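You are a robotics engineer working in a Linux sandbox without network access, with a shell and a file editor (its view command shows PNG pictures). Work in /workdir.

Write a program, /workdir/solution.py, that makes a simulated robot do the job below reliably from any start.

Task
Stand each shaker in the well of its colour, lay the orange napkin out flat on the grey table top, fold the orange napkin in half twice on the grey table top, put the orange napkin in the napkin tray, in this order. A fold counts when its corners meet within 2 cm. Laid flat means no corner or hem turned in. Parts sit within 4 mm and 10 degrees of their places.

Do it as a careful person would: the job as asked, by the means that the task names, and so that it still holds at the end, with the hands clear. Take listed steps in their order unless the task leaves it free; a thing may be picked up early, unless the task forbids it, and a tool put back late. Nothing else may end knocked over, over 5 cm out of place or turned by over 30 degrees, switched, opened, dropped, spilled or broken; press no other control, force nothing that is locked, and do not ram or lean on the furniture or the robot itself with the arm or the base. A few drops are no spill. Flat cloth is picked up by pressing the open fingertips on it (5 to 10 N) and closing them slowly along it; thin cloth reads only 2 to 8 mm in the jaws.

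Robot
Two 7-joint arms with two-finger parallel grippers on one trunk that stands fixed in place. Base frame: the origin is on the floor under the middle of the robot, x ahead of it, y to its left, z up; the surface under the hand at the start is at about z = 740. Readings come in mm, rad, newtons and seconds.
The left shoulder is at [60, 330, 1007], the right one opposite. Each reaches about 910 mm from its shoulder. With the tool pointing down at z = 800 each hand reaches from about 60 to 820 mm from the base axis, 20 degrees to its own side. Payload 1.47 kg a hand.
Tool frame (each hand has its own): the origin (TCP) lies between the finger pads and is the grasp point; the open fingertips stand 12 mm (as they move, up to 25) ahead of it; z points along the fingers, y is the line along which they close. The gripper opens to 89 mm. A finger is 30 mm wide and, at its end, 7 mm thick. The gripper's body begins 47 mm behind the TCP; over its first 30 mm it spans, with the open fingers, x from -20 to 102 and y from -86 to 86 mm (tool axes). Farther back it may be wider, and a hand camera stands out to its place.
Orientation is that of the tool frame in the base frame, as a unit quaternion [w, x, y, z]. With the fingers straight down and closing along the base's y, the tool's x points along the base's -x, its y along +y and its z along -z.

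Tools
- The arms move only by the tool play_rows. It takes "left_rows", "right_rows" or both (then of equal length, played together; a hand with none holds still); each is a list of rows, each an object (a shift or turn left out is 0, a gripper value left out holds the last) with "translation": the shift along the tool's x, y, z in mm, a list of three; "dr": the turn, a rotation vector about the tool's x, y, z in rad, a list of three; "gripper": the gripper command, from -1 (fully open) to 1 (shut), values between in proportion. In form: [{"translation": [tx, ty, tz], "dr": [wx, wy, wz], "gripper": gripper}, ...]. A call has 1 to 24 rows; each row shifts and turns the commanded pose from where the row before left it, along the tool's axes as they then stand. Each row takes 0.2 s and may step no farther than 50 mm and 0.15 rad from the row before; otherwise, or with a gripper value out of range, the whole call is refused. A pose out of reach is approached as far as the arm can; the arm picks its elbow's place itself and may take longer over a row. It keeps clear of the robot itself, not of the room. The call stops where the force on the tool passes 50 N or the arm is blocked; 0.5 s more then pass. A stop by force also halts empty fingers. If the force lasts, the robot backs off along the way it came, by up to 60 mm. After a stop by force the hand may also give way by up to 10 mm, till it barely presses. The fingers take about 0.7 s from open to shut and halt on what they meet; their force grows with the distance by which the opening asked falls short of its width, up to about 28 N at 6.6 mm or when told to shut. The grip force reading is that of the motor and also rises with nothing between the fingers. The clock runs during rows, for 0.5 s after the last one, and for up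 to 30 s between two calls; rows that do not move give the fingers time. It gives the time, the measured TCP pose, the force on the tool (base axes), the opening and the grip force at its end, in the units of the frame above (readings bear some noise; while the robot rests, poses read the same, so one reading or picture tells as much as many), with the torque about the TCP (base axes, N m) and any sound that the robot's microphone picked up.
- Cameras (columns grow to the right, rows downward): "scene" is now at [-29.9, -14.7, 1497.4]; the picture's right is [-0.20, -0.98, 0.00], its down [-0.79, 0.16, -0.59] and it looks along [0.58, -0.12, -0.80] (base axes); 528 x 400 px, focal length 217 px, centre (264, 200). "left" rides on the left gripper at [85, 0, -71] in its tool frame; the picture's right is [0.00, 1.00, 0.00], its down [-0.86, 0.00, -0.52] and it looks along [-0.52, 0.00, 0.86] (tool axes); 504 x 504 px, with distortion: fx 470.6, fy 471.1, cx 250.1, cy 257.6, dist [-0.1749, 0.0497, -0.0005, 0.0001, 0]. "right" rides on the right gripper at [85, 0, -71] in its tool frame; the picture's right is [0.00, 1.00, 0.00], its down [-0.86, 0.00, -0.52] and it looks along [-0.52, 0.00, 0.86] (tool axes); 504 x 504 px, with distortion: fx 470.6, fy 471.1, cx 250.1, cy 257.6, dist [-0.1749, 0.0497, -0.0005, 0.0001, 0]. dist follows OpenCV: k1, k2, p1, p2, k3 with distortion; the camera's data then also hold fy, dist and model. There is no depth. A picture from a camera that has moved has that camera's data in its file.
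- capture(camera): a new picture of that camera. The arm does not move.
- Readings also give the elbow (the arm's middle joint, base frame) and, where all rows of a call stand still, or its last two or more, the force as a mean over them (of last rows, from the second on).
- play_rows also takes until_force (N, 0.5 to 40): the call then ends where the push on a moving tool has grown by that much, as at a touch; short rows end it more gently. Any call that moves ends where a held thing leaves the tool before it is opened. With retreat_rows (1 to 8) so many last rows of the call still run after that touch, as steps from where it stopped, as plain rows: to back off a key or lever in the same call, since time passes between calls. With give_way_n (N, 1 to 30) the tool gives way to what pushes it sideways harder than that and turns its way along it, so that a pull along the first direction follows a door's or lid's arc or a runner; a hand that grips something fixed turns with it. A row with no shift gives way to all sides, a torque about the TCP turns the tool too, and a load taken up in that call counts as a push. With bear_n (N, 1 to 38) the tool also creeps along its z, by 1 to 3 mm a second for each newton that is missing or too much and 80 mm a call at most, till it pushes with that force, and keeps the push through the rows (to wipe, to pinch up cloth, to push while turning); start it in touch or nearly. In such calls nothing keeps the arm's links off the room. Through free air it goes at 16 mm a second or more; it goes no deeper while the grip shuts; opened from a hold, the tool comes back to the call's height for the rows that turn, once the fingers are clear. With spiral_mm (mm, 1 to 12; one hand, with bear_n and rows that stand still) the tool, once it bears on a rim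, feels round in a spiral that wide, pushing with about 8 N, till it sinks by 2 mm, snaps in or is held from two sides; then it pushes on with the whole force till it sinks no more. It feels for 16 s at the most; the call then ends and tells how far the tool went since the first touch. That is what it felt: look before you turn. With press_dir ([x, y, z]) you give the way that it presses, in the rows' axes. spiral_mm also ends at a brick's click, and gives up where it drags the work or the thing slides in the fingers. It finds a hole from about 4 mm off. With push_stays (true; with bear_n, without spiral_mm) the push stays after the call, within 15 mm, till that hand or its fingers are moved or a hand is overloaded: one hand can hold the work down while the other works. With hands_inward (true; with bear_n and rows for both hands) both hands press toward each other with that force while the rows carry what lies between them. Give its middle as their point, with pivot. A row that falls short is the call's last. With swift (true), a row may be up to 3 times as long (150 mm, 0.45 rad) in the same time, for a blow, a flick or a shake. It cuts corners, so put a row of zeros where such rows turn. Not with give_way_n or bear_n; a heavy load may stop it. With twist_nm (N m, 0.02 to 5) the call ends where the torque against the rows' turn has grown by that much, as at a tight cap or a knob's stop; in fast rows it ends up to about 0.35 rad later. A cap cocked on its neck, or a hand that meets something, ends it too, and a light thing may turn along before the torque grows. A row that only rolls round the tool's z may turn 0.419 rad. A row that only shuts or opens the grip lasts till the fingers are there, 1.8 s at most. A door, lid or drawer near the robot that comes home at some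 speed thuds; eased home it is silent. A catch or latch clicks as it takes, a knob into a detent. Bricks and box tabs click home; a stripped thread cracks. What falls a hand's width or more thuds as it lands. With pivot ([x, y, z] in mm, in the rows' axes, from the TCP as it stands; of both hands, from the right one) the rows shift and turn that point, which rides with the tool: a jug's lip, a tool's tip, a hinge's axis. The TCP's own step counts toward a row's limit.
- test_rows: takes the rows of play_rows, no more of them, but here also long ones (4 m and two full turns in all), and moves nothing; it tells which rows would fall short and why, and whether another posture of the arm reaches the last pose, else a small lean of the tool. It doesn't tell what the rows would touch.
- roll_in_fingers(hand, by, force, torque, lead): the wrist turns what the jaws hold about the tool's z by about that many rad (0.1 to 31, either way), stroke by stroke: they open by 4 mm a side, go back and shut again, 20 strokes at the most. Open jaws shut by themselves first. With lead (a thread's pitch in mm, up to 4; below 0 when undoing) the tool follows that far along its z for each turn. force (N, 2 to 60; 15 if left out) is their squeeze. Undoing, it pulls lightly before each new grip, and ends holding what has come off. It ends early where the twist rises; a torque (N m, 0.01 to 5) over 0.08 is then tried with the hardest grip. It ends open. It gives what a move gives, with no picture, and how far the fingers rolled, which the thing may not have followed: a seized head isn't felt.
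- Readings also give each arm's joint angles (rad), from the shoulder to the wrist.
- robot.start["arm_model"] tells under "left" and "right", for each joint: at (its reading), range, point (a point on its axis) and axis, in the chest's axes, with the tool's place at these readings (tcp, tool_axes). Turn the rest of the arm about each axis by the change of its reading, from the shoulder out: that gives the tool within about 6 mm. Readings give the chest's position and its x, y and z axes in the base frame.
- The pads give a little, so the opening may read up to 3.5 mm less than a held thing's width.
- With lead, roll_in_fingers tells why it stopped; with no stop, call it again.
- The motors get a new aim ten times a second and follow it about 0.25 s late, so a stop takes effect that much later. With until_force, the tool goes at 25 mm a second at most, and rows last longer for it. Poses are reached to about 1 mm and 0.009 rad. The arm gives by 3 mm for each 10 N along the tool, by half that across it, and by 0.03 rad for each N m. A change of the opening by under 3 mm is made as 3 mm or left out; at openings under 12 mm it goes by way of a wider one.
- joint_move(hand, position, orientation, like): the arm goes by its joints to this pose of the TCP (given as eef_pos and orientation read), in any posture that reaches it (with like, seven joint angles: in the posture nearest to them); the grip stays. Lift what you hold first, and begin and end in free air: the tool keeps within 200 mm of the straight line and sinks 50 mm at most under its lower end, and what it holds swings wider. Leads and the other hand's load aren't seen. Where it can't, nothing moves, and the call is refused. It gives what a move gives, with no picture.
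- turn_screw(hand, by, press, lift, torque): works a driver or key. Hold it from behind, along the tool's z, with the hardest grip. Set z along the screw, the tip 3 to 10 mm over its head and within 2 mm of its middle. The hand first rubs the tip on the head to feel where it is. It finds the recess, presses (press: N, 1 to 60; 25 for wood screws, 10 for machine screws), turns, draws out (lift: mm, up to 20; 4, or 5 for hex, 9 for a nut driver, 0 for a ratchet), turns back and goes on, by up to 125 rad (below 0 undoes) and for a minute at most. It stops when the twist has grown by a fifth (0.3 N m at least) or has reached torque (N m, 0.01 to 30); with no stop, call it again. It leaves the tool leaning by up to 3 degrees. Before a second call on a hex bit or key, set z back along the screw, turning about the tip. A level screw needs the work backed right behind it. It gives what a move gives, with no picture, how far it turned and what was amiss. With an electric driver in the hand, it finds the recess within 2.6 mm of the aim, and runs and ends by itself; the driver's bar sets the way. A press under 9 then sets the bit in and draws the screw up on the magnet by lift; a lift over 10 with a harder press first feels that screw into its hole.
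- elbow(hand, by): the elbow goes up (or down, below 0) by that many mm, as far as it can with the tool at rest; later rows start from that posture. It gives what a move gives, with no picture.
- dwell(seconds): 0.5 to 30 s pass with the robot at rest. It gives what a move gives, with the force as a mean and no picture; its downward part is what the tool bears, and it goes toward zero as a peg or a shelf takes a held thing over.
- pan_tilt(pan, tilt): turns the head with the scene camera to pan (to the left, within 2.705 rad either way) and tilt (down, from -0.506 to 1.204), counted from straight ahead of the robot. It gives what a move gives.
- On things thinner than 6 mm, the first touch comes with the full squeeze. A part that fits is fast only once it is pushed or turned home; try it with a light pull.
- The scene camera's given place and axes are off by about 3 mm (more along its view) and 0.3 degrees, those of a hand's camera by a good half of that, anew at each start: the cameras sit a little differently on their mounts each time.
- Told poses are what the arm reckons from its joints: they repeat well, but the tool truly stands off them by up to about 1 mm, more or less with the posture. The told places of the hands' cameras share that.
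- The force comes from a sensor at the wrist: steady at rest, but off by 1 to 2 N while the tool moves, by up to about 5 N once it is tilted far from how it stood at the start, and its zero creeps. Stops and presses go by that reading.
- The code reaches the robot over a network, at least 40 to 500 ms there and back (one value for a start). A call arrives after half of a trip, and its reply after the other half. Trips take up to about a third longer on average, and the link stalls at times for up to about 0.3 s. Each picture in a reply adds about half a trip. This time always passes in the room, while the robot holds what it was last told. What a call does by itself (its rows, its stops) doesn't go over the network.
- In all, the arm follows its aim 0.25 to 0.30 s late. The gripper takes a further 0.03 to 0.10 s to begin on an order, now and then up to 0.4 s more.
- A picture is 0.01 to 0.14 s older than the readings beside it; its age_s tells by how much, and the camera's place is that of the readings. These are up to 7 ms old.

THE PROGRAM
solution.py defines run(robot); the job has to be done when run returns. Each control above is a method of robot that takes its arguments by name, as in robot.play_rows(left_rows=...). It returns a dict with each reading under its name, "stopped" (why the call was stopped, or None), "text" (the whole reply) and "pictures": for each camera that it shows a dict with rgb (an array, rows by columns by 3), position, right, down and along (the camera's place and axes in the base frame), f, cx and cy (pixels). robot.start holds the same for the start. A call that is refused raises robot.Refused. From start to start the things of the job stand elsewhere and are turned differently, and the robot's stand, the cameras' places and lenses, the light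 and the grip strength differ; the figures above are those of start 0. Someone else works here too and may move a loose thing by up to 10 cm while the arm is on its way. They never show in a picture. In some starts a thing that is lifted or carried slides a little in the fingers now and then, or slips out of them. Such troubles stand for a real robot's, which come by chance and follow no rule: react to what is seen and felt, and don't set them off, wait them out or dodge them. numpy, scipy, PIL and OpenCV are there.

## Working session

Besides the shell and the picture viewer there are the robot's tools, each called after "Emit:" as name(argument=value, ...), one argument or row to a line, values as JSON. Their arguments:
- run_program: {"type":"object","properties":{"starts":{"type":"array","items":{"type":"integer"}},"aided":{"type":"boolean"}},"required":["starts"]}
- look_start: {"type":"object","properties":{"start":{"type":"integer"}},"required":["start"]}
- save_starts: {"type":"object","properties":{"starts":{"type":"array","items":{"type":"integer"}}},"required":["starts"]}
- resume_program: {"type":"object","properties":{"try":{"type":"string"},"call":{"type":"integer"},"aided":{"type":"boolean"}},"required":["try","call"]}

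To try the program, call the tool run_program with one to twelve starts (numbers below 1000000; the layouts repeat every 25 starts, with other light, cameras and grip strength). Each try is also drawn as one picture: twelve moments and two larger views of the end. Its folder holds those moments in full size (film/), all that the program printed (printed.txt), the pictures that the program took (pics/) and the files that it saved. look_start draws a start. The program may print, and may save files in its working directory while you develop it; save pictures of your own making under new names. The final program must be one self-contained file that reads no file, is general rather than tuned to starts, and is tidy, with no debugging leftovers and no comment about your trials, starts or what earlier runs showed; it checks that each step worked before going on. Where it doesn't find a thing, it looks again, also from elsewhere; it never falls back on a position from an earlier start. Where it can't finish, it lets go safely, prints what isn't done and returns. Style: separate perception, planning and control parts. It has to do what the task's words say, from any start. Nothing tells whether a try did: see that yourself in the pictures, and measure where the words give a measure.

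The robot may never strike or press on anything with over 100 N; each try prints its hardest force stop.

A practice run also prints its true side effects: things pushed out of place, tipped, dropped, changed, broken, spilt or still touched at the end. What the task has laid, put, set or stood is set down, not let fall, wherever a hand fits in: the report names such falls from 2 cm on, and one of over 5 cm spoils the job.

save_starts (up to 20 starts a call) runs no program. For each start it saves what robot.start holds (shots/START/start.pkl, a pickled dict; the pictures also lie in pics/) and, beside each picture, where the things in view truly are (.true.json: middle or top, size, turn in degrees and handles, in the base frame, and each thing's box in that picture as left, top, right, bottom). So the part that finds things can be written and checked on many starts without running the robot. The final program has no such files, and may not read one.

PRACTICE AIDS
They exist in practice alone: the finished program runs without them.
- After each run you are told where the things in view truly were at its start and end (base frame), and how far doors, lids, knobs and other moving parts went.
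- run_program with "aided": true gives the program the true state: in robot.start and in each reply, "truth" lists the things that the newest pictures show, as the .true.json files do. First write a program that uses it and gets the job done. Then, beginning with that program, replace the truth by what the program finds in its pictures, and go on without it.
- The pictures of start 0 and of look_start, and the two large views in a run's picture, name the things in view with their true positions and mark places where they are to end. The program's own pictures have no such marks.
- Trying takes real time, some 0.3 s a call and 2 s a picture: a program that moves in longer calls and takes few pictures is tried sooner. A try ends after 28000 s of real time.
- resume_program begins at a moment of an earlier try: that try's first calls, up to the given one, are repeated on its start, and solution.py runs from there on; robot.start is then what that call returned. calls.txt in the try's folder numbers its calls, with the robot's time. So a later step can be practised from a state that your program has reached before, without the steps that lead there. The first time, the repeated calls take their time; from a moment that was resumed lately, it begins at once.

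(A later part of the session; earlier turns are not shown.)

```bash
cd /workdir && cat src/e_clothplan.py
```

```text
# ---- napkin ------------------------------------------------------------------------------------------

CORNER_PINCHES = ((3.0, 40.0), (10.0, 48.0), (12.0, 56.0))  # the outer finger's distance from the tip, and the opening
FOLD_INSET = 17.0                   # a pinch on the first fold's line lies this far from the hem
FOLD_GAP = 40.0
FOLD_HANG = 122.0                   # the length by which the halves hang under the fingertips
SWEEP_LEAD = 6.0                    # the outer finger of a sweep starts this far beyond the cloth
HEM_DEPTH = 46.0                    # and the inner one stands this far inside
CORNER_DEPTHS = (27.0, 31.0, 35.0, 40.0)    # in turn; the deeper a pinch on the closed corner, the more it draws the top layer
LAYER = 0.85                        # the cloth's thickness under a fingertip
FLIP_RISE = ((-0.88, 0.42, 0.0), (-0.5, 0.8, 0.0), (0.05, 0.95, 0.0), (0.6, 0.62, -0.25))
FLIP_FALL = ((0.92, 0.35, 0.25), (1.11, 0.0, 0.5))   # place and height in radii about the fold's line, and the lean
TRAY_WAY = ((255, 20), (235, 42), (110, 45), (50, 32), (10, 16), (0, 12))   # distance before the end, fingertips' height


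def is_neat(napkin, folds):
    """Whether the napkin lies as the smooth rectangle that so many folds give."""
    lengths, gaps = np.sort(napkin.quad.lengths), napkin.corner_gaps()
    if folds == 0:
        return lengths[0] > 0.96 * NAPKIN_SIDE and gaps.max() < 6.0 and napkin.raggedness() < 8.0
    wanted = NAPKIN_SIDE * np.array([0.5, 0.5, 1 / folds, 1 / folds])
    return (np.abs(lengths - wanted).max() < 11.0 and gaps.max() < 14.0 and napkin.raggedness() < 12.0
            and napkin.rumpling() < 600.0)


def is_in_tray(world, napkin):
    return world.tray.distance(napkin.outline).max() < -TRAY_WALL


def laying_way(length, drag):
    """The fingertips' way, as (distance before the end, height), that lays hanging cloth down with its hem trailing.

    The hem meets the table at a shallow angle and is dragged on, so that it cannot tuck under.
    """
    run = np.array([0.0, 0.33, 0.6, 0.79, 0.93, 1.0]) * length + np.array([0.0, 0.65, 0.85, 0.93, 1.0, 1.0]) * drag
    heights = np.array([1.0, 0.87, 0.65, 0.43, 0.2, 0.0]) * length
    return [(run[-1] + 38.0, length + 15.0), *zip(run[-1] - run, heights)]


@dataclass
class Stroke:
    """Pressed on the cloth, the fingers' middle slides from start to end while their opening changes."""
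    start: np.ndarray
    end: np.ndarray
    yaw: float
    gaps: tuple
    lean: float = 0.0       # of the tool's back end, against the way of the stroke

    @property
    def frame(self):
        return leaned(tool_frame(self.yaw), self.start - self.end, self.lean)


def pinch_at(point, yaw, gap, outward=(0.0, 0.0)):
    """A pinch about this point; given an outward direction, the inner finger stays and the outer comes to it."""
    return Stroke(point, point - gap / 2 * np.asarray(outward), yaw, (gap, 0.0))


def sweep_at(edge, outward, yaw, depth, layers):
    """A pinch through all layers: the inner finger holds them down, the outer runs on the table and pushes their edges."""
    gap = depth + SWEEP_LEAD
    return replace(pinch_at(edge + (SWEEP_LEAD - gap / 2) * outward, yaw, gap, outward), lean=layers * LAYER / gap)


def reaching_pose(hand, xy, height, frame):
    """A fingertip pose, leaned toward the shoulder as far as the arm's reach asks for."""
    for lean in np.arange(0.0, 0.7, 0.04):
        pose = fingertip_pose(xy, height, leaned(frame, SHOULDERS[hand][:2] - xy, lean))
        if reach_margin(hand, *pose) > 18.0:
            break
    return pose


def pinch_cost(world, hand, point, yaw):
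    position, frame = fingertip_pose(point, world.floor(point), tool_frame(yaw))
    if abs(wrap(yaw - outward_yaw(hand, point))) > 2.6:
        return math.inf
    return pose_cost(world, hand, position, frame, 44.0, (), 100.0)


def best_pinch(world, point, direction):
    """The hand and the yaw for a pinch here that closes along this direction: (cost, hand, yaw)."""
    yaws = {hand: closing_yaw(direction, outward_yaw(hand, point)) for hand in HANDS}
    return min((pinch_cost(world, hand, point, yaw) - SIDES[hand] * point[1] / 200.0, hand, yaw)
               for hand, yaw in yaws.items())


def room_for(world, centres, yaw, low, high):
    """How far a rectangle (from low to high in its own axes) lies inside the bare table, for each centre."""
    patch = Grid(low, high, (high[1] - low[1]) / 14).xy.reshape(-1, 2)
    offsets = patch @ np.array([heading(yaw), left_of(heading(yaw))])
    return SURVEY_GRID.read(world.bare, np.asarray(centres)[..., None, :] + offsets).min(-1)


def plan_work_area(world):
    """The bare place within easy reach of both hands on which the napkin is spread."""
    centres = Grid((330, -300), (600, 300), 8.0).xy.reshape(-1, 2)
    half = NAPKIN_SIDE / 2
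    options = []
    for yaw in np.radians(np.arange(-30, 31, 10)):
        room = room_for(world, centres, yaw, (-half, -half), (half + 45, half))
        costs = np.linalg.norm(centres - (400, 0), axis=1) / 12 + 20 * abs(yaw) - np.minimum(room, 36.0)
        options.append((costs.min(), room[costs.argmin()], yaw, centres[costs.argmin()]))
    _, room, yaw, centre = min(options, key=lambda option: option[0])
    if room < -15.0:
        raise Trouble("there is no room on the table to spread the napkin")
    return Slab(centre, float(yaw), (NAPKIN_SIDE, NAPKIN_SIDE), TABLE_Z)


def corner_point(corner, size):
    inset, gap = CORNER_PINCHES[size]
    return corner.tip - (inset + gap / 2) * corner.outward


@dataclass
class Spread:
    """How the hands hang the napkin from two corners; the first hand in corners grips first."""
    corners: dict
    yaws: dict              # of each hand as it pinches
    laid_yaws: dict         # and as it lays the cloth down
    lead: float             # +1: the held hem ends as the far one; -1: as the near one


def laid_outward(area, hand, lead):
    """The direction in which a hand's corner points once the napkin lies in the work area."""
    return unit(area.point(lead, SIDES[hand]) - area.centre)


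def aside_pose(point, frame, other):
    """The pose in which a hand that has pinched here leaves room for a pinch at the other point."""
    away, span = unit(point - other), norm(point - other)
    lean = np.interp(span, (150.0, 260.0), (0.55, 0.0))
    return fingertip_pose(point + np.clip(118.0 - span, 0.0, 25.0) * away, 10.0, leaned(frame, away, lean))


def hands_apart(points, yaws):
    """The room between the first hand, shut and moved aside, and the second, open and upright."""
    first, second = points
    poses = ((aside_pose(points[first], tool_frame(yaws[first]), points[second]), 0.0),
             (fingertip_pose(points[second], 0.0, tool_frame(yaws[second])), 44.0))
    clouds = [position + gripper_points(gap) @ frame.T for (position, frame), gap in poses]
    return float(KDTree(clouds[0]).query(clouds[1])[0].min())


def spread_options(world, corners, lead):
    """The ways in which these hands can take these corners, each with its cost."""
    area = world.work_area
    points = {hand: corner_point(corner, 0) for hand, corner in corners.items()}
    points = dict(sorted(points.items(), key=lambda item: -norm(item[1] - SHOULDERS[item[0]][:2])))
    turn = wrap(area.yaw + math.pi / 2 - azimuth(points["left"] - points["right"]))
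    if abs(turn) > 1.95:
        return
    twists = {hand: wrap(azimuth(laid_outward(area, hand, lead)) - azimuth(corners[hand].outward) - turn) for hand in HANDS}
    for flips in product((0.0, math.pi), repeat=2):
        laid = {hand: closing_yaw(laid_outward(area, hand, lead), flip) for hand, flip in zip(HANDS, flips)}
        yaws = {hand: laid[hand] - turn - twists[hand] for hand in HANDS}
        cost = 1.0 * turn ** 2 + 0.6 * lead + 0.5 * sum(twist ** 2 for twist in twists.values())
        for hand in HANDS:
            swings = (wrap(laid[hand] - outward_yaw(hand, area.centre)), wrap(yaws[hand] - outward_yaw(hand, points[hand])))
            cost += 0.15 * pinch_cost(world, hand, points[hand], yaws[hand]) + 0.15 * wrap(laid[hand]) ** 2
            if abs(swings[0]) > 2.6 or abs(swings[0] - turn - twists[hand] - swings[1]) > math.pi:
                cost = math.inf
        if cost < math.inf:
            room = hands_apart(points, yaws)
            if room > 12.0:
                yield cost + 20.0 / room, Spread({hand: corners[hand] for hand in points}, yaws, laid, lead)


def plan_spread(world, napkin):
    """The best two neighbouring corners to hang the napkin from, or None."""
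    corners = [corner for corner in napkin.corners if corner.quality > 0.3]
    best_cost, best = 12.0, None
    for first, second in permutations(corners, 2):
        along = [(corner.along - first.along) % len(napkin.outline) / NAPKIN_SIDE for corner in corners]
        hem = (second.along - first.along) % len(napkin.outline) / NAPKIN_SIDE
        if not 110.0 < norm(second.tip - first.tip) < NAPKIN_SIDE + 12 or hem > 1.25:
            continue
        doubt = 10.0 * max(0.0, hem - 1.05) + sum(3.0 * c.quality ** 4 for c, at in zip(corners, along) if 0 < at < hem)
        doubt += sum(3.0 * (1 - c.quality) + max(0.0, 45.0 - c.bared) / 12.0 for c in (first, second))
        if napkin.area > 0.7 * NAPKIN_SIDE ** 2:
            doubt += napkin.waviness(first, second) / 3.0 + max(0.0, 0.98 - hem) * 20.0
        for lead, taken in ((-1.0, {"left": first, "right": second}), (1.0, {"left": second, "right": first})):
            for cost, spread in spread_options(world, taken, lead):
                if cost + doubt < best_cost:
                    best_cost, best = cost + doubt, spread
    return best


@dataclass
class Fold:
    """The hands pinch the line of a fold, lift it and lay it down ahead of the two trailing halves."""
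    pinches: dict
    lead: np.ndarray        # the side of the line on which the lower half lies, before it is lifted
    end: np.ndarray         # where the line's middle is laid down
    turn: float             # by which it turns on the way
    lean: float             # of the tools along their way, at its end


def plan_first_fold(world, quad):
    """Both hands take the ends of the line across the flat napkin, and lay it down away from the robot; or None."""
    area = world.work_area
    quad = quad.facing(-heading(area.yaw))
    a, b, c, d = quad.corners
    ends = {"left": (a + d) / 2, "right": (b + c) / 2}
    across = unit(ends["left"] - ends["right"])
    pinches = {hand: pinch_at(end - SIDES[hand] * FOLD_INSET * across, azimuth(SIDES[hand] * across), FOLD_GAP)
               for hand, end in ends.items()}
    if any(pinch_cost(world, hand, pinch.start, pinch.yaw) == math.inf for hand, pinch in pinches.items()):
        return None
    lead = -left_of(across)
    return Fold(pinches, lead, area.point(55.0), wrap(area.yaw - azimuth(lead)), 0.6)


@dataclass
class Flip:
    """One hand takes one end of the folded strip and turns it over onto the other."""
    hand: str
    pinch: Stroke
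    strip: Quad             # its side 0 is the end that is taken

    @property
    def ahead(self):
        return unit(self.strip.sides[1] - self.strip.sides[3])

    @property
    def radius(self):
        return (self.strip.centre - self.pinch.end) @ self.ahead + 4.0

    def pose(self, place, height, lean):
        return reaching_pose(self.hand, self.strip.centre + place * self.radius * self.ahead, max(height * self.radius, 14.0),
                             leaned(tool_frame(self.pinch.yaw), self.ahead, lean))

    def correction(self, shift):
        """How to move the landing for a seen shift of the other end; sideways, the slanted view is off by a few mm."""
        sideways = shift @ left_of(self.ahead)
        return at_height(shift - np.clip(sideways, -6.0, 6.0) * left_of(self.ahead), 0.0)

    def leaving(self):
        """Poses and openings by which the lower finger stays while the upper lets the hem spring open, and strokes it down."""
        landing, frame = self.pose(*FLIP_FALL[-1])
        upward = frame[:, 1] * np.sign(frame[2, 1])
        way = [(3.0 * k, k, 11.0 * k) for k in range(1, 6)] + [(66.0, 10.0, 55.0), (76.0, 46.0, 55.0)]
        return [(landing + at_height(on * self.ahead, rise) + gap / 2 * upward + (tip_length(0.0) - tip_length(gap)) * frame[:, 2], frame, gap)
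                for on, rise, gap in way]


def plan_second_fold(world, quad):
    """The flip that leaves the new crease toward the tray, else the other; or None."""
    along = unit(quad.sides[np.argmax(quad.lengths)])
    for outward in sorted((along, -along), key=lambda way: way @ (quad.centre - world.tray.centre)):
        strip = quad.facing(outward)
        outward, edge = unit(strip.sides[3] - strip.sides[1]), strip.corners[:2].mean(0)
        for hand in sorted(HANDS, key=lambda hand: -SIDES[hand] * strip.centre[1]):
            pinch = sweep_at(edge, outward, closing_yaw(outward, outward_yaw(hand, strip.centre)), HEM_DEPTH, 2)
            if all(pinch_cost(world, hand, point, pinch.yaw) < math.inf for point in (pinch.start, 2 * strip.centre - pinch.start)):
                return Flip(hand, pinch, strip)
    return None


def plan_tray_move(world, napkin):
    """The hand, its pinch on the closed corner, and its ways from there before the tray and over the rim; or None.

    All layers hang together at that corner alone, so it leads, along the tray's diagonal.
    """
    tray, quad = world.tray, napkin.quad
    outward = max(map(quad.diagonal, range(4)), key=lambda way: way @ world.closed)
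    reach = ((napkin.outline - quad.centre) @ outward).max()
    ahead = heading(azimuth(outward) + wrap(tray.yaw + math.pi / 4 - azimuth(outward), math.pi / 2))
    middles, left = [quad.centre], (tray.centre - quad.centre) @ ahead
    if tray.distance(quad.centre) > 0:
        def room(run):
            way = np.vstack([np.linspace(end, tray.centre - run * ahead, 8) for end in (quad.centre, tray.centre - TRAY_WAY[0][0] * ahead)])
            return min(SURVEY_GRID.read(world.bare, way).min(), 100.0) + run / 100
        left = max(np.arange(TRAY_WAY[0][0], max(left, TRAY_WAY[0][0]) + 1, 10.0), key=room)
        middles.append(tray.centre - left * ahead)
    for hand in sorted(HANDS, key=lambda hand: -SIDES[hand] * (quad.centre + tray.centre)[1]):
        yaw = closing_yaw(outward, outward_yaw(hand, tray.centre))
        pinch = sweep_at(quad.centre + reach * outward, outward, yaw, CORNER_DEPTHS[min(world.misses, len(CORNER_DEPTHS) - 1)], 4)
        if pinch_cost(world, hand, pinch.start, pinch.yaw) < math.inf:
            frame, lead = tool_frame(closing_yaw(ahead, pinch.yaw)), (norm(pinch.end - quad.centre) + 6.0) * ahead
            before_tray = [fingertip_pose(pinch.end, 16.0, tool_frame(pinch.yaw))]
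            before_tray += [reaching_pose(hand, middle + lead, 16.0, frame) for middle in middles[1:]]
            over_rim = [reaching_pose(hand, tray.centre - before * ahead + lead, height, frame)
                        for before, height in TRAY_WAY if before < max(left, 1.0)]
            return hand, pinch, (before_tray, over_rim)
    return None


def plan_draw(world, napkin, chance):
    """A hand, a tip of the napkin by which it can draw it out, and the yaw of its pinch; or None."""
    tips = list(napkin.corners)
    for along in range(0, len(napkin.outline), 30):
        tangent = unit(napkin.outline[(along + 15) % len(napkin.outline)] - napkin.outline[along - 15])
        tips.append(Corner(napkin.outline[along], -left_of(tangent), -1.0, along, 0.0))
    options = []
    for tip in tips:
        cost, hand, yaw = best_pinch(world, corner_point(tip, 0), tip.outward)
        cost = 0.2 * cost - 2.0 * tip.quality - min(tip.bared, 45.0) / 45.0 - norm(tip.tip - napkin.centre) / 150.0
        options.append((cost + chance.uniform(0.0, 1.0), hand, tip, yaw))
    cost, *draw = min(options, key=lambda option: option[0])
    return draw if cost < math.inf else None
```

```bash
cd /workdir && cat src/f_control.py src/g_shakers.py
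```

```text
# ======================================================================================================
# Control
# ======================================================================================================

EASY_POSTURE = [0.0, 0.0, 0.0, 1.8, 0.0, 1.3, 0.0]      # elbow up, wrist in the middle of its range
REST = {"left": camera_pose((400, 400, 1230)), "right": camera_pose((400, -400, 1230))}
TRAVEL_Z = TABLE_Z + 130.0                              # above this the fingers pass over everything


@dataclass
class Step:
    """A waypoint of one hand; what is None stays as it is. It takes at least so many rows."""
    position: np.ndarray = None
    frame: np.ndarray = None
    gap: float = None
    rows: int = 1


class Arms:
    """The robot's hands and cameras, moved in terms of base-frame poses."""

    def __init__(self, robot):
        self.robot = robot
        self.readings = dict(robot.start)
        self.tints = {}

    def _take(self, reply):
        self.readings.update(reply)
        return reply

    def pose(self, hand):
        w, x, y, z = self.readings[hand + "_orientation"]
        return np.array(self.readings[hand + "_eef_pos"], float), Rotation.from_quat([x, y, z, w]).as_matrix()

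    def position(self, hand):
        return self.pose(hand)[0]

    def gap(self, hand):
        return self.readings[hand + "_finger_gap"]

    def force(self, hand):
        return np.array(self.readings[hand + "_contact_force"], float)

    def look(self, camera):
        """A new picture, with the camera's colour cast taken out."""
        data = self._take(self.robot.capture(camera=camera))["pictures"][camera]
        picture = Picture(data, self.pose(camera), self.gap(camera)) if camera in HANDS else Picture(data)
        if camera not in self.tints:
            self.tints[camera] = picture.table_tint().astype(np.float32)
        picture.rgb /= self.tints[camera]
        return picture

    def _rows(self, ways, pace):
        """Rows for each hand's list of steps; the hands reach their n-th steps together."""
        poses = {hand: self.pose(hand) for hand in ways}
        rows = {hand: [] for hand in ways}
        for steps in zip_longest(*ways.values(), fillvalue=Step()):
            legs, count = {}, 1
            for hand, step in zip(ways, steps):
                position, frame = poses[hand]
                shift = np.zeros(3) if step.position is None else step.position - position
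                turn = np.zeros(3) if step.frame is None else turn_vector(frame.T @ step.frame)
                legs[hand] = (frame, shift, turn, step.gap)
                poses[hand] = (position + shift, frame @ turn_matrix(turn))
                count = max(count, step.rows, math.ceil(norm(shift) / pace), math.ceil(norm(turn) / 0.14))
            for hand, (frame, shift, turn, gap) in legs.items():
                for k in range(count):
                    row = {"translation": ((frame @ turn_matrix(turn * k / count)).T @ shift / count).tolist(),
                           "dr": (turn / count).tolist()}
                    if gap is not None:
                        row["gripper"] = float(np.clip(1 - 2 * gap / FULL_GAP, -1, 1))
                    rows[hand].append(row)
        return rows

    def move(self, ways, pace=48.0, **options):
        """Play {hand: [Step, ...]} at up to pace mm a row. Returns why it was stopped, or None."""
        rows = self._rows(ways, pace)
        for first in range(0, len(next(iter(rows.values()))), 24):
            batch = {hand + "_rows": rows[hand][first:first + 24] for hand in rows}
            stopped = self._take(self.robot.play_rows(**batch, **options))["stopped"]
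            if stopped:
                return stopped
        return None

    def is_at(self, hand, position, frame, within=5.0):
        now, axes = self.pose(hand)
        return norm(now - position) < within and norm(turn_vector(axes.T @ frame)) < 0.06

    def swing(self, hand, position, frame):
        """Go by the joints into an easy posture; for free air only."""
        x, y, z, w = Rotation.from_matrix(frame).as_quat()
        try:
            self._take(self.robot.joint_move(hand=hand, position=[float(v) for v in position],
                                             orientation=[float(v) for v in (w, x, y, z)], like=EASY_POSTURE))
        except self.robot.Refused as refusal:
            raise Trouble(f"the {hand} arm cannot get there: {refusal}") from refusal

    def travel(self, goals, gap=None):
        """Take empty hands to {hand: (position, frame)}, passing over the things on the table."""
        ways = {}
        for hand, (position, frame) in goals.items():
            now = self.position(hand)
            ways[hand] = [Step(at_height(now, max(now[2], TRAVEL_Z))),
                          Step(at_height(position, max(position[2], TRAVEL_Z)), frame, gap), Step(position)]
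        self.move(ways)
        for hand, (position, frame) in goals.items():
            if not self.is_at(hand, position, frame):
                now = self.position(hand)
                self.move({hand: [Step(at_height(now, max(now[2], TRAVEL_Z + 60)))]})
                self.swing(hand, at_height(position, max(position[2], TRAVEL_Z + 60)), frame)
                self.move({hand: [Step(position, frame, gap)]})
                if not self.is_at(hand, position, frame):
                    raise Trouble(f"the {hand} hand fell short of {np.round(position)}")

    def rest(self, *hands):
        away = {hand: REST[hand] for hand in hands or HANDS if not self.is_at(hand, *REST[hand])}
        if away:
            self.travel(away, FULL_GAP)

    def settle(self, hand, position, frame):
        """Come to rest at a pose, as exactly as the arm allows."""
        for _ in range(3):
            self.move({hand: [Step(position, frame), Step(rows=2)]}, pace=25.0)
            if norm(self.position(hand) - position) < 0.35:
                break

    def feel_down(self, hand, z, force):
        """Go down to this height, or till the hand meets something. Returns whether it did."""
        return bool(self.move({hand: [Step(at_height(self.position(hand), z))]}, pace=4.0, until_force=force))

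    def set_gap(self, gap, *hands):
        self.move({hand: [Step(gap=gap)] for hand in hands})

    def down_in_tool(self, hand):
        return (self.pose(hand)[1].T @ -UP).tolist()

    def fingertips(self, hand):
        position, frame = self.pose(hand)
        return position + tip_length(self.gap(hand)) * frame[:, 2]

    def yaw(self, hand):
        return azimuth(self.pose(hand)[1][:, 0])

    def make_way(self, hand, xy):
        """Rest this hand well to its side of a place where the other is going to work."""
        position, frame = REST[hand]
        goal = np.array([position[0], SIDES[hand] * max(abs(position[1]), SIDES[hand] * xy[1] + 280.0), position[2]])
        if not self.is_at(hand, goal, frame):
            self.travel({hand: (goal, frame)}, FULL_GAP)

    def hover(self, strokes):
        """Bring the fingers over their strokes, where their cameras see the cloth below."""
        self.travel({hand: (at_height(stroke.start, TRAVEL_Z), stroke.frame) for hand, stroke in strokes.items()},
                    max(stroke.gaps[0] for stroke in strokes.values()))

    def touch_down(self, strokes, floor=0.0):
        """Lower the fingertips onto the cloth where their strokes start."""
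        poses = {hand: fingertip_pose(stroke.start, floor + 12.0, stroke.frame) for hand, stroke in strokes.items()}
        self.move({hand: [Step(position + 16 * UP, frame, strokes[hand].gaps[0]), Step(position, rows=2)]
                   for hand, (position, frame) in poses.items()})
        for hand, pose in poses.items():
            if not self.is_at(hand, *pose):
                raise Trouble(f"the {hand} hand does not get down to the cloth")
            self.feel_down(hand, TABLE_Z + 10.0, 3.0)

    def rub(self, strokes, force):
        """Run the strokes slowly, with the fingertips pressed down by this force."""
        count = math.ceil(max(max(abs(s.gaps[1] - s.gaps[0]), norm(s.end - s.start)) for s in strokes.values()) / 6.5)
        ways = {}
        for hand, stroke in strokes.items():
            # A row that only works the grip would last till the fingers stand still, hence the slight rise.
            shift = at_height(stroke.end - stroke.start, 0.02 * count)
            ways[hand] = [Step(rows=4), *(Step(self.position(hand) + share * shift, gap=np.interp(share, (0, 1), stroke.gaps))
                                          for share in np.linspace(0, 1, count + 1)[1:]), Step(rows=4)]
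        self.move(ways, bear_n=force, press_dir=self.down_in_tool(next(iter(strokes))))

    def holds(self, hand, width):
        return abs(self.gap(hand) - width) < 5.0

    def is_gripping(self, hand):
        return self.gap(hand) > 20.0 and self.readings[hand + "_grasp_force"] > 8.0

    def holds_cloth(self, hand, least=0.3):
        return least < self.gap(hand) < 16.0

    def carry_cloth(self, waypoints, pace):
        """Take the cloth through a list of {hand: (position, frame)}; the hands must arrive with it."""
        stopped = self.move({hand: [Step(*waypoint[hand]) for waypoint in waypoints] for hand in waypoints[0]}, pace)
        for hand, pose in waypoints[-1].items():
            if not self.holds_cloth(hand):
                raise Trouble(f"the napkin has slipped from the {hand} hand")
        for hand, pose in waypoints[-1].items():
            if not self.is_at(hand, *pose, within=14.0):
                raise Trouble(f"the {hand} hand has fallen short with the napkin: {stopped}")

    def lift(self, height, *hands):
        self.move({hand: [Step(self.position(hand) + height * UP)] for hand in hands}, pace=15.0)


# ======================================================================================================
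# The job's steps
# ======================================================================================================

SURVEYS = (     # places of the hands' cameras; each further set is used only while something is missing
    ({"left": (410, 110, 1270), "right": (410, -310, 1270)}, {"left": (720, 110, 1270), "right": (700, -320, 1270)}),
    ({"left": (540, 320, 1290), "right": (540, -60, 1290)}, {"left": (700, 380, 1270), "right": (690, -90, 1270)}),
)


def other_hand(hand):
    return HANDS[1 - HANDS.index(hand)]


def interpret(world, above, slanted):
    """Renew what is known from pictures of the whole table. Returns the names of what they do not show."""
    world.table = world.table or find_table(above)
    if world.table is None:
        return ["table's edge"]
    found = {"stand": find_stand(above), "tray": find_tray(above, world.table), "napkin": find_napkin(above)}
    missing = [name for name, thing in found.items() if thing is None]
    for name in found.keys() - missing:
        setattr(world, name, found[name])
    if world.stand is None:
        return missing
    world.standing = name_shakers(above + [slanted], standing_caps(above, world.table, world.stand), world.standing)
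    lying = {colour: find_lying(above, colour, world.table, world.stand) for colour in COLOURS if colour not in world.standing}
    world.lying = {colour: shaker for colour, shaker in lying.items() if shaker}
    world.bare = bare_table(above, world.table, [slab for slab in (world.stand, world.tray) if slab])
    return missing + [f"{colour} shaker" for colour, shaker in lying.items() if not shaker]


def survey(arms, world):
    """Look over the whole table, from more places if anything is not seen. Returns the names of what is missing."""
    arms.rest()
    slanted, above = arms.look("scene"), []
    for stations in SURVEYS:
        for station in stations:
            arms.travel({hand: camera_pose(place) for hand, place in station.items()}, FULL_GAP)
            above += [arms.look(hand) for hand in station]
        missing = interpret(world, above, slanted)
        if not missing:
            break
    return missing


# ---- shakers -----------------------------------------------------------------------------------------

def grip_rigid(arms, hand, position, frame, width, name):
    """From above this pose, lower the open fingers round a thing and shut them on it."""
    arms.move({hand: [Step(position + 42 * UP, frame)]})
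    if arms.feel_down(hand, position[2], 4.0):
        raise Trouble(f"the fingers met something on their way round the {name}")
    arms.move({hand: [Step(gap=width + 4), Step(gap=0.0), Step()]})
    if not arms.holds(hand, width):
        raise Trouble(f"the {name} is not in the fingers")


def set_down(arms, hand, z):
    """Lower the held shaker till it rests, at about this height of the TCP, and leave it."""
    arms.move({hand: [Step(at_height(arms.position(hand), min(arms.position(hand)[2], z + 22.0)))]}, pace=25.0)
    arms.feel_down(hand, z - 12.0, 4.0)
    arms.set_gap(arms.gap(hand) + 12.0, hand)
    arms.lift(50.0, hand)


def grasp_shaker(arms, world, colour, plan):
    """Take a standing shaker after a close look at it."""
    hand, cap, frame = plan.hand, world.standing.pop(colour), tool_frame(plan.pick_yaw, plan.tilt)
    arms.rest(other_hand(hand))
    arms.travel({hand: (cap + (LOOK_RISE - GRASP_DEPTH) * UP, frame)}, PICK_GAP)
    caps = find_caps(arms.look(hand), Grid.around(cap, 24, 0.5), cap[2])
    if not caps:
        raise Trouble(f"the {colour} shaker is not where it stood")
    grip_rigid(arms, hand, at_height(caps[0][1], cap[2] - GRASP_DEPTH), frame, 2 * SHAKER_RADIUS, f"{colour} shaker")


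def held_cap(arms, hand, picture, colour):
    cap = measure_cap(picture, arms.position(hand) + GRASP_DEPTH * UP, 12)
    if cap is None or not arms.holds(hand, 2 * SHAKER_RADIUS):
        raise Trouble(f"the {colour} shaker has left the fingers")
    return cap


def seat_shaker(arms, world, colour, hand, height_error):
    """From the place before its well, look at the well and at the held shaker and put the one in the other."""
    picture = arms.look(hand)
    picture.place[2] -= height_error
    position, frame = arms.pose(hand)
    foot_to_tcp = position - held_cap(arms, hand, picture, colour) + SHAKER_HEIGHT * UP
    well = measure_ring(picture, well_of(world.stand, colour), colour)
    if well is None:
        raise Trouble(f"the {colour} well is not where it was")
    arms.move({hand: [Step(at_height(well + foot_to_tcp[:2], position[2]))]}, pace=25.0)
    arms.settle(hand, at_height(well, STAND_TOP + 5) + foot_to_tcp, frame)
    floor = WELL_FLOOR + foot_to_tcp[2]
    arms.feel_down(hand, floor - 6, 4.0)
    for search in ({}, {"spiral_mm": 4.0}):
        if arms.position(hand)[2] > floor + 8:
            arms.move({hand: [Step(rows=8)]}, bear_n=8.0, press_dir=arms.down_in_tool(hand), **search)
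    if arms.position(hand)[2] > floor + 8:
        raise Trouble(f"the {colour} shaker does not enter its well")
    arms.set_gap(RELEASE_GAP, hand)
    arms.lift(40.0, hand)
    world.standing[colour] = at_height(well, WELL_FLOOR + SHAKER_HEIGHT)


def bring_home(arms, world, colour, plan):
    """Carry a standing shaker to its well; if it cannot be seated, it is put back."""
    hand, cap = plan.hand, world.standing[colour]
    grasp_shaker(arms, world, colour, plan)
    start = arms.position(hand)
    way = [Step(*pose) for pose in plan_carry(world, colour, start, plan)[:-1]]
    height_error = held_cap(arms, hand, arms.look(hand), colour)[2] - cap[2]
    try:
        arms.move({hand: way + [Step()]}, pace=30.0)
        seat_shaker(arms, world, colour, hand, height_error)
    except Trouble:
        if arms.holds(hand, 2 * SHAKER_RADIUS):
            arms.move({hand: [Step(at_height(arms.position(hand), way[-1].position[2]))] + way[::-1]}, pace=30.0)
            set_down(arms, hand, start[2])
        raise


def put_aside(arms, world, colour, plan):
    """Stand a shaker on a free spot of the table."""
    grasp_shaker(arms, world, colour, plan)
    way = plan_carry(world, colour, arms.position(plan.hand), plan)
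    if arms.move({plan.hand: [Step(*pose) for pose in way]}, pace=30.0):
        raise Trouble(f"the {colour} shaker has not got to the free spot")
    set_down(arms, plan.hand, plan.target[2] - GRASP_DEPTH)


def carry_lying(arms, colour, carry):
    grip_rigid(arms, carry.hand, *carry.poses[0], carry.width, f"{colour} shaker")
    if arms.move({carry.hand: [Step(*pose) for pose in carry.poses[1:-1]]}, pace=30.0):
        raise Trouble(f"the {colour} shaker has not got to the free spot")
    set_down(arms, carry.hand, carry.poses[-1][0][2])


def hover_over(arms, carry):
    position, frame = carry.poses[0]
    arms.rest(other_hand(carry.hand))
    arms.travel({carry.hand: (position + LOOK_RISE * UP, frame)}, min(carry.width + 24.0, WIDE_GAP))


def stand_up(arms, world, colour):
    """Find the cap of a lying shaker and turn it upright; one that lies badly is first laid down in the open."""
    for shaker in cap_ends(world.lying[colour]):
        if carry := plan_stand_up(world, colour, shaker):
            hover_over(arms, carry)
            face = lying_cap(arms.look(carry.hand), shaker)
            if face is not None:
                shift = at_height(face - shaker.point(SHAKER_HEIGHT / 2), 0.0)
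                carry.poses[:2] = [(position + shift, frame) for position, frame in carry.poses[:2]]
                return carry_lying(arms, colour, carry)
    carry = plan_relay(world, colour)
    if carry is None:
        raise Trouble(f"the {colour} shaker lies where no hand can take it")
    hover_over(arms, carry)
    return carry_lying(arms, colour, carry)


def slide_stand(arms, world, shift, turn):
    """Take the stand by its near end and slide it over the table."""
    grip = plan_stand_grip(world, shift, turn)
    if grip is None:
        raise Trouble("the stand cannot be slid")
    hand, start, end = grip
    arms.rest(other_hand(hand))
    arms.travel({hand: (start[0] + LOOK_RISE * UP, start[1])}, WIDE_GAP)
    grip_rigid(arms, hand, *start, STAND_SIZE[1], "stand")
    stopped = arms.move({hand: [Step(*end, rows=16)]}, pace=6.0, until_force=20.0)
    arms.set_gap(WIDE_GAP, hand)
    arms.lift(70.0, hand)
    if stopped:
        raise Trouble("the stand has met something")


def seat_standing_shakers(arms, world):
    """Seat the shakers, those of the far wells first; one that cannot go straight to its well is set aside."""
    while todo := [colour for colour in COLOURS if not world.is_home(colour)]:
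        todo.sort(key=lambda c: -min(norm(well_of(world.stand, c) - shoulder[:2]) for shoulder in SHOULDERS.values()))
        astray = [colour for colour in todo if world.stand.distance(world.standing[colour]) < 0]
        plans = ((c, plan_transfer(world, c, seated_cap(world.stand, c))) for c in ([] if astray else todo))
        if chosen := next(((colour, plan) for colour, plan in plans if plan), None):
            bring_home(arms, world, *chosen)
            continue
        plans = ((colour, plan_aside(world, colour)) for colour in astray or todo)
        if chosen := next(((colour, plan) for colour, plan in plans if plan), None):
            return put_aside(arms, world, *chosen)
        raise Trouble("no hand can take the shakers that are left")
    return None


def shaker_round(arms, world):
    """Look, and do what is due next for the shakers. Returns whether they are all home."""
    if missing := survey(arms, world):
        raise Trouble("not in view: " + ", ".join(missing))
    todo = [colour for colour in COLOURS if not world.is_home(colour)]
    if world.lying:
        stand_up(arms, world, next(iter(world.lying)))
    elif not all(well_in_reach(world.stand, colour) for colour in todo):
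        shift = plan_stand_shift(world)
        if shift is None:
            raise Trouble("the far wells cannot be brought within reach")
        slide_stand(arms, world, *shift)
        world.stand_shifts.append(shift)
    elif todo:
        seat_standing_shakers(arms, world)
    elif world.stand_shifts:
        shift, turn = world.stand_shifts.pop()
        slide_stand(arms, world, -shift, -turn)
    else:
        return True
    return False


def free_hands(arms):
    """Set down whatever rigid thing a hand still holds, and draw the hands up."""
    for hand in HANDS:
        if arms.position(hand)[2] < TRAVEL_Z + 30.0:
            if arms.is_gripping(hand):
                arms.feel_down(hand, TABLE_Z + 24.0, 4.0)
            arms.set_gap(max(arms.gap(hand) + 12.0, RELEASE_GAP), hand)
            arms.lift(50.0, hand)


def stand_shakers(arms, world):
    for _ in range(16):
        try:
            if shaker_round(arms, world):
                return
        except Trouble as trouble:
            print(f"Trying again: {trouble}")
            free_hands(arms)
    raise Trouble("the shakers do not all get into their wells")
```

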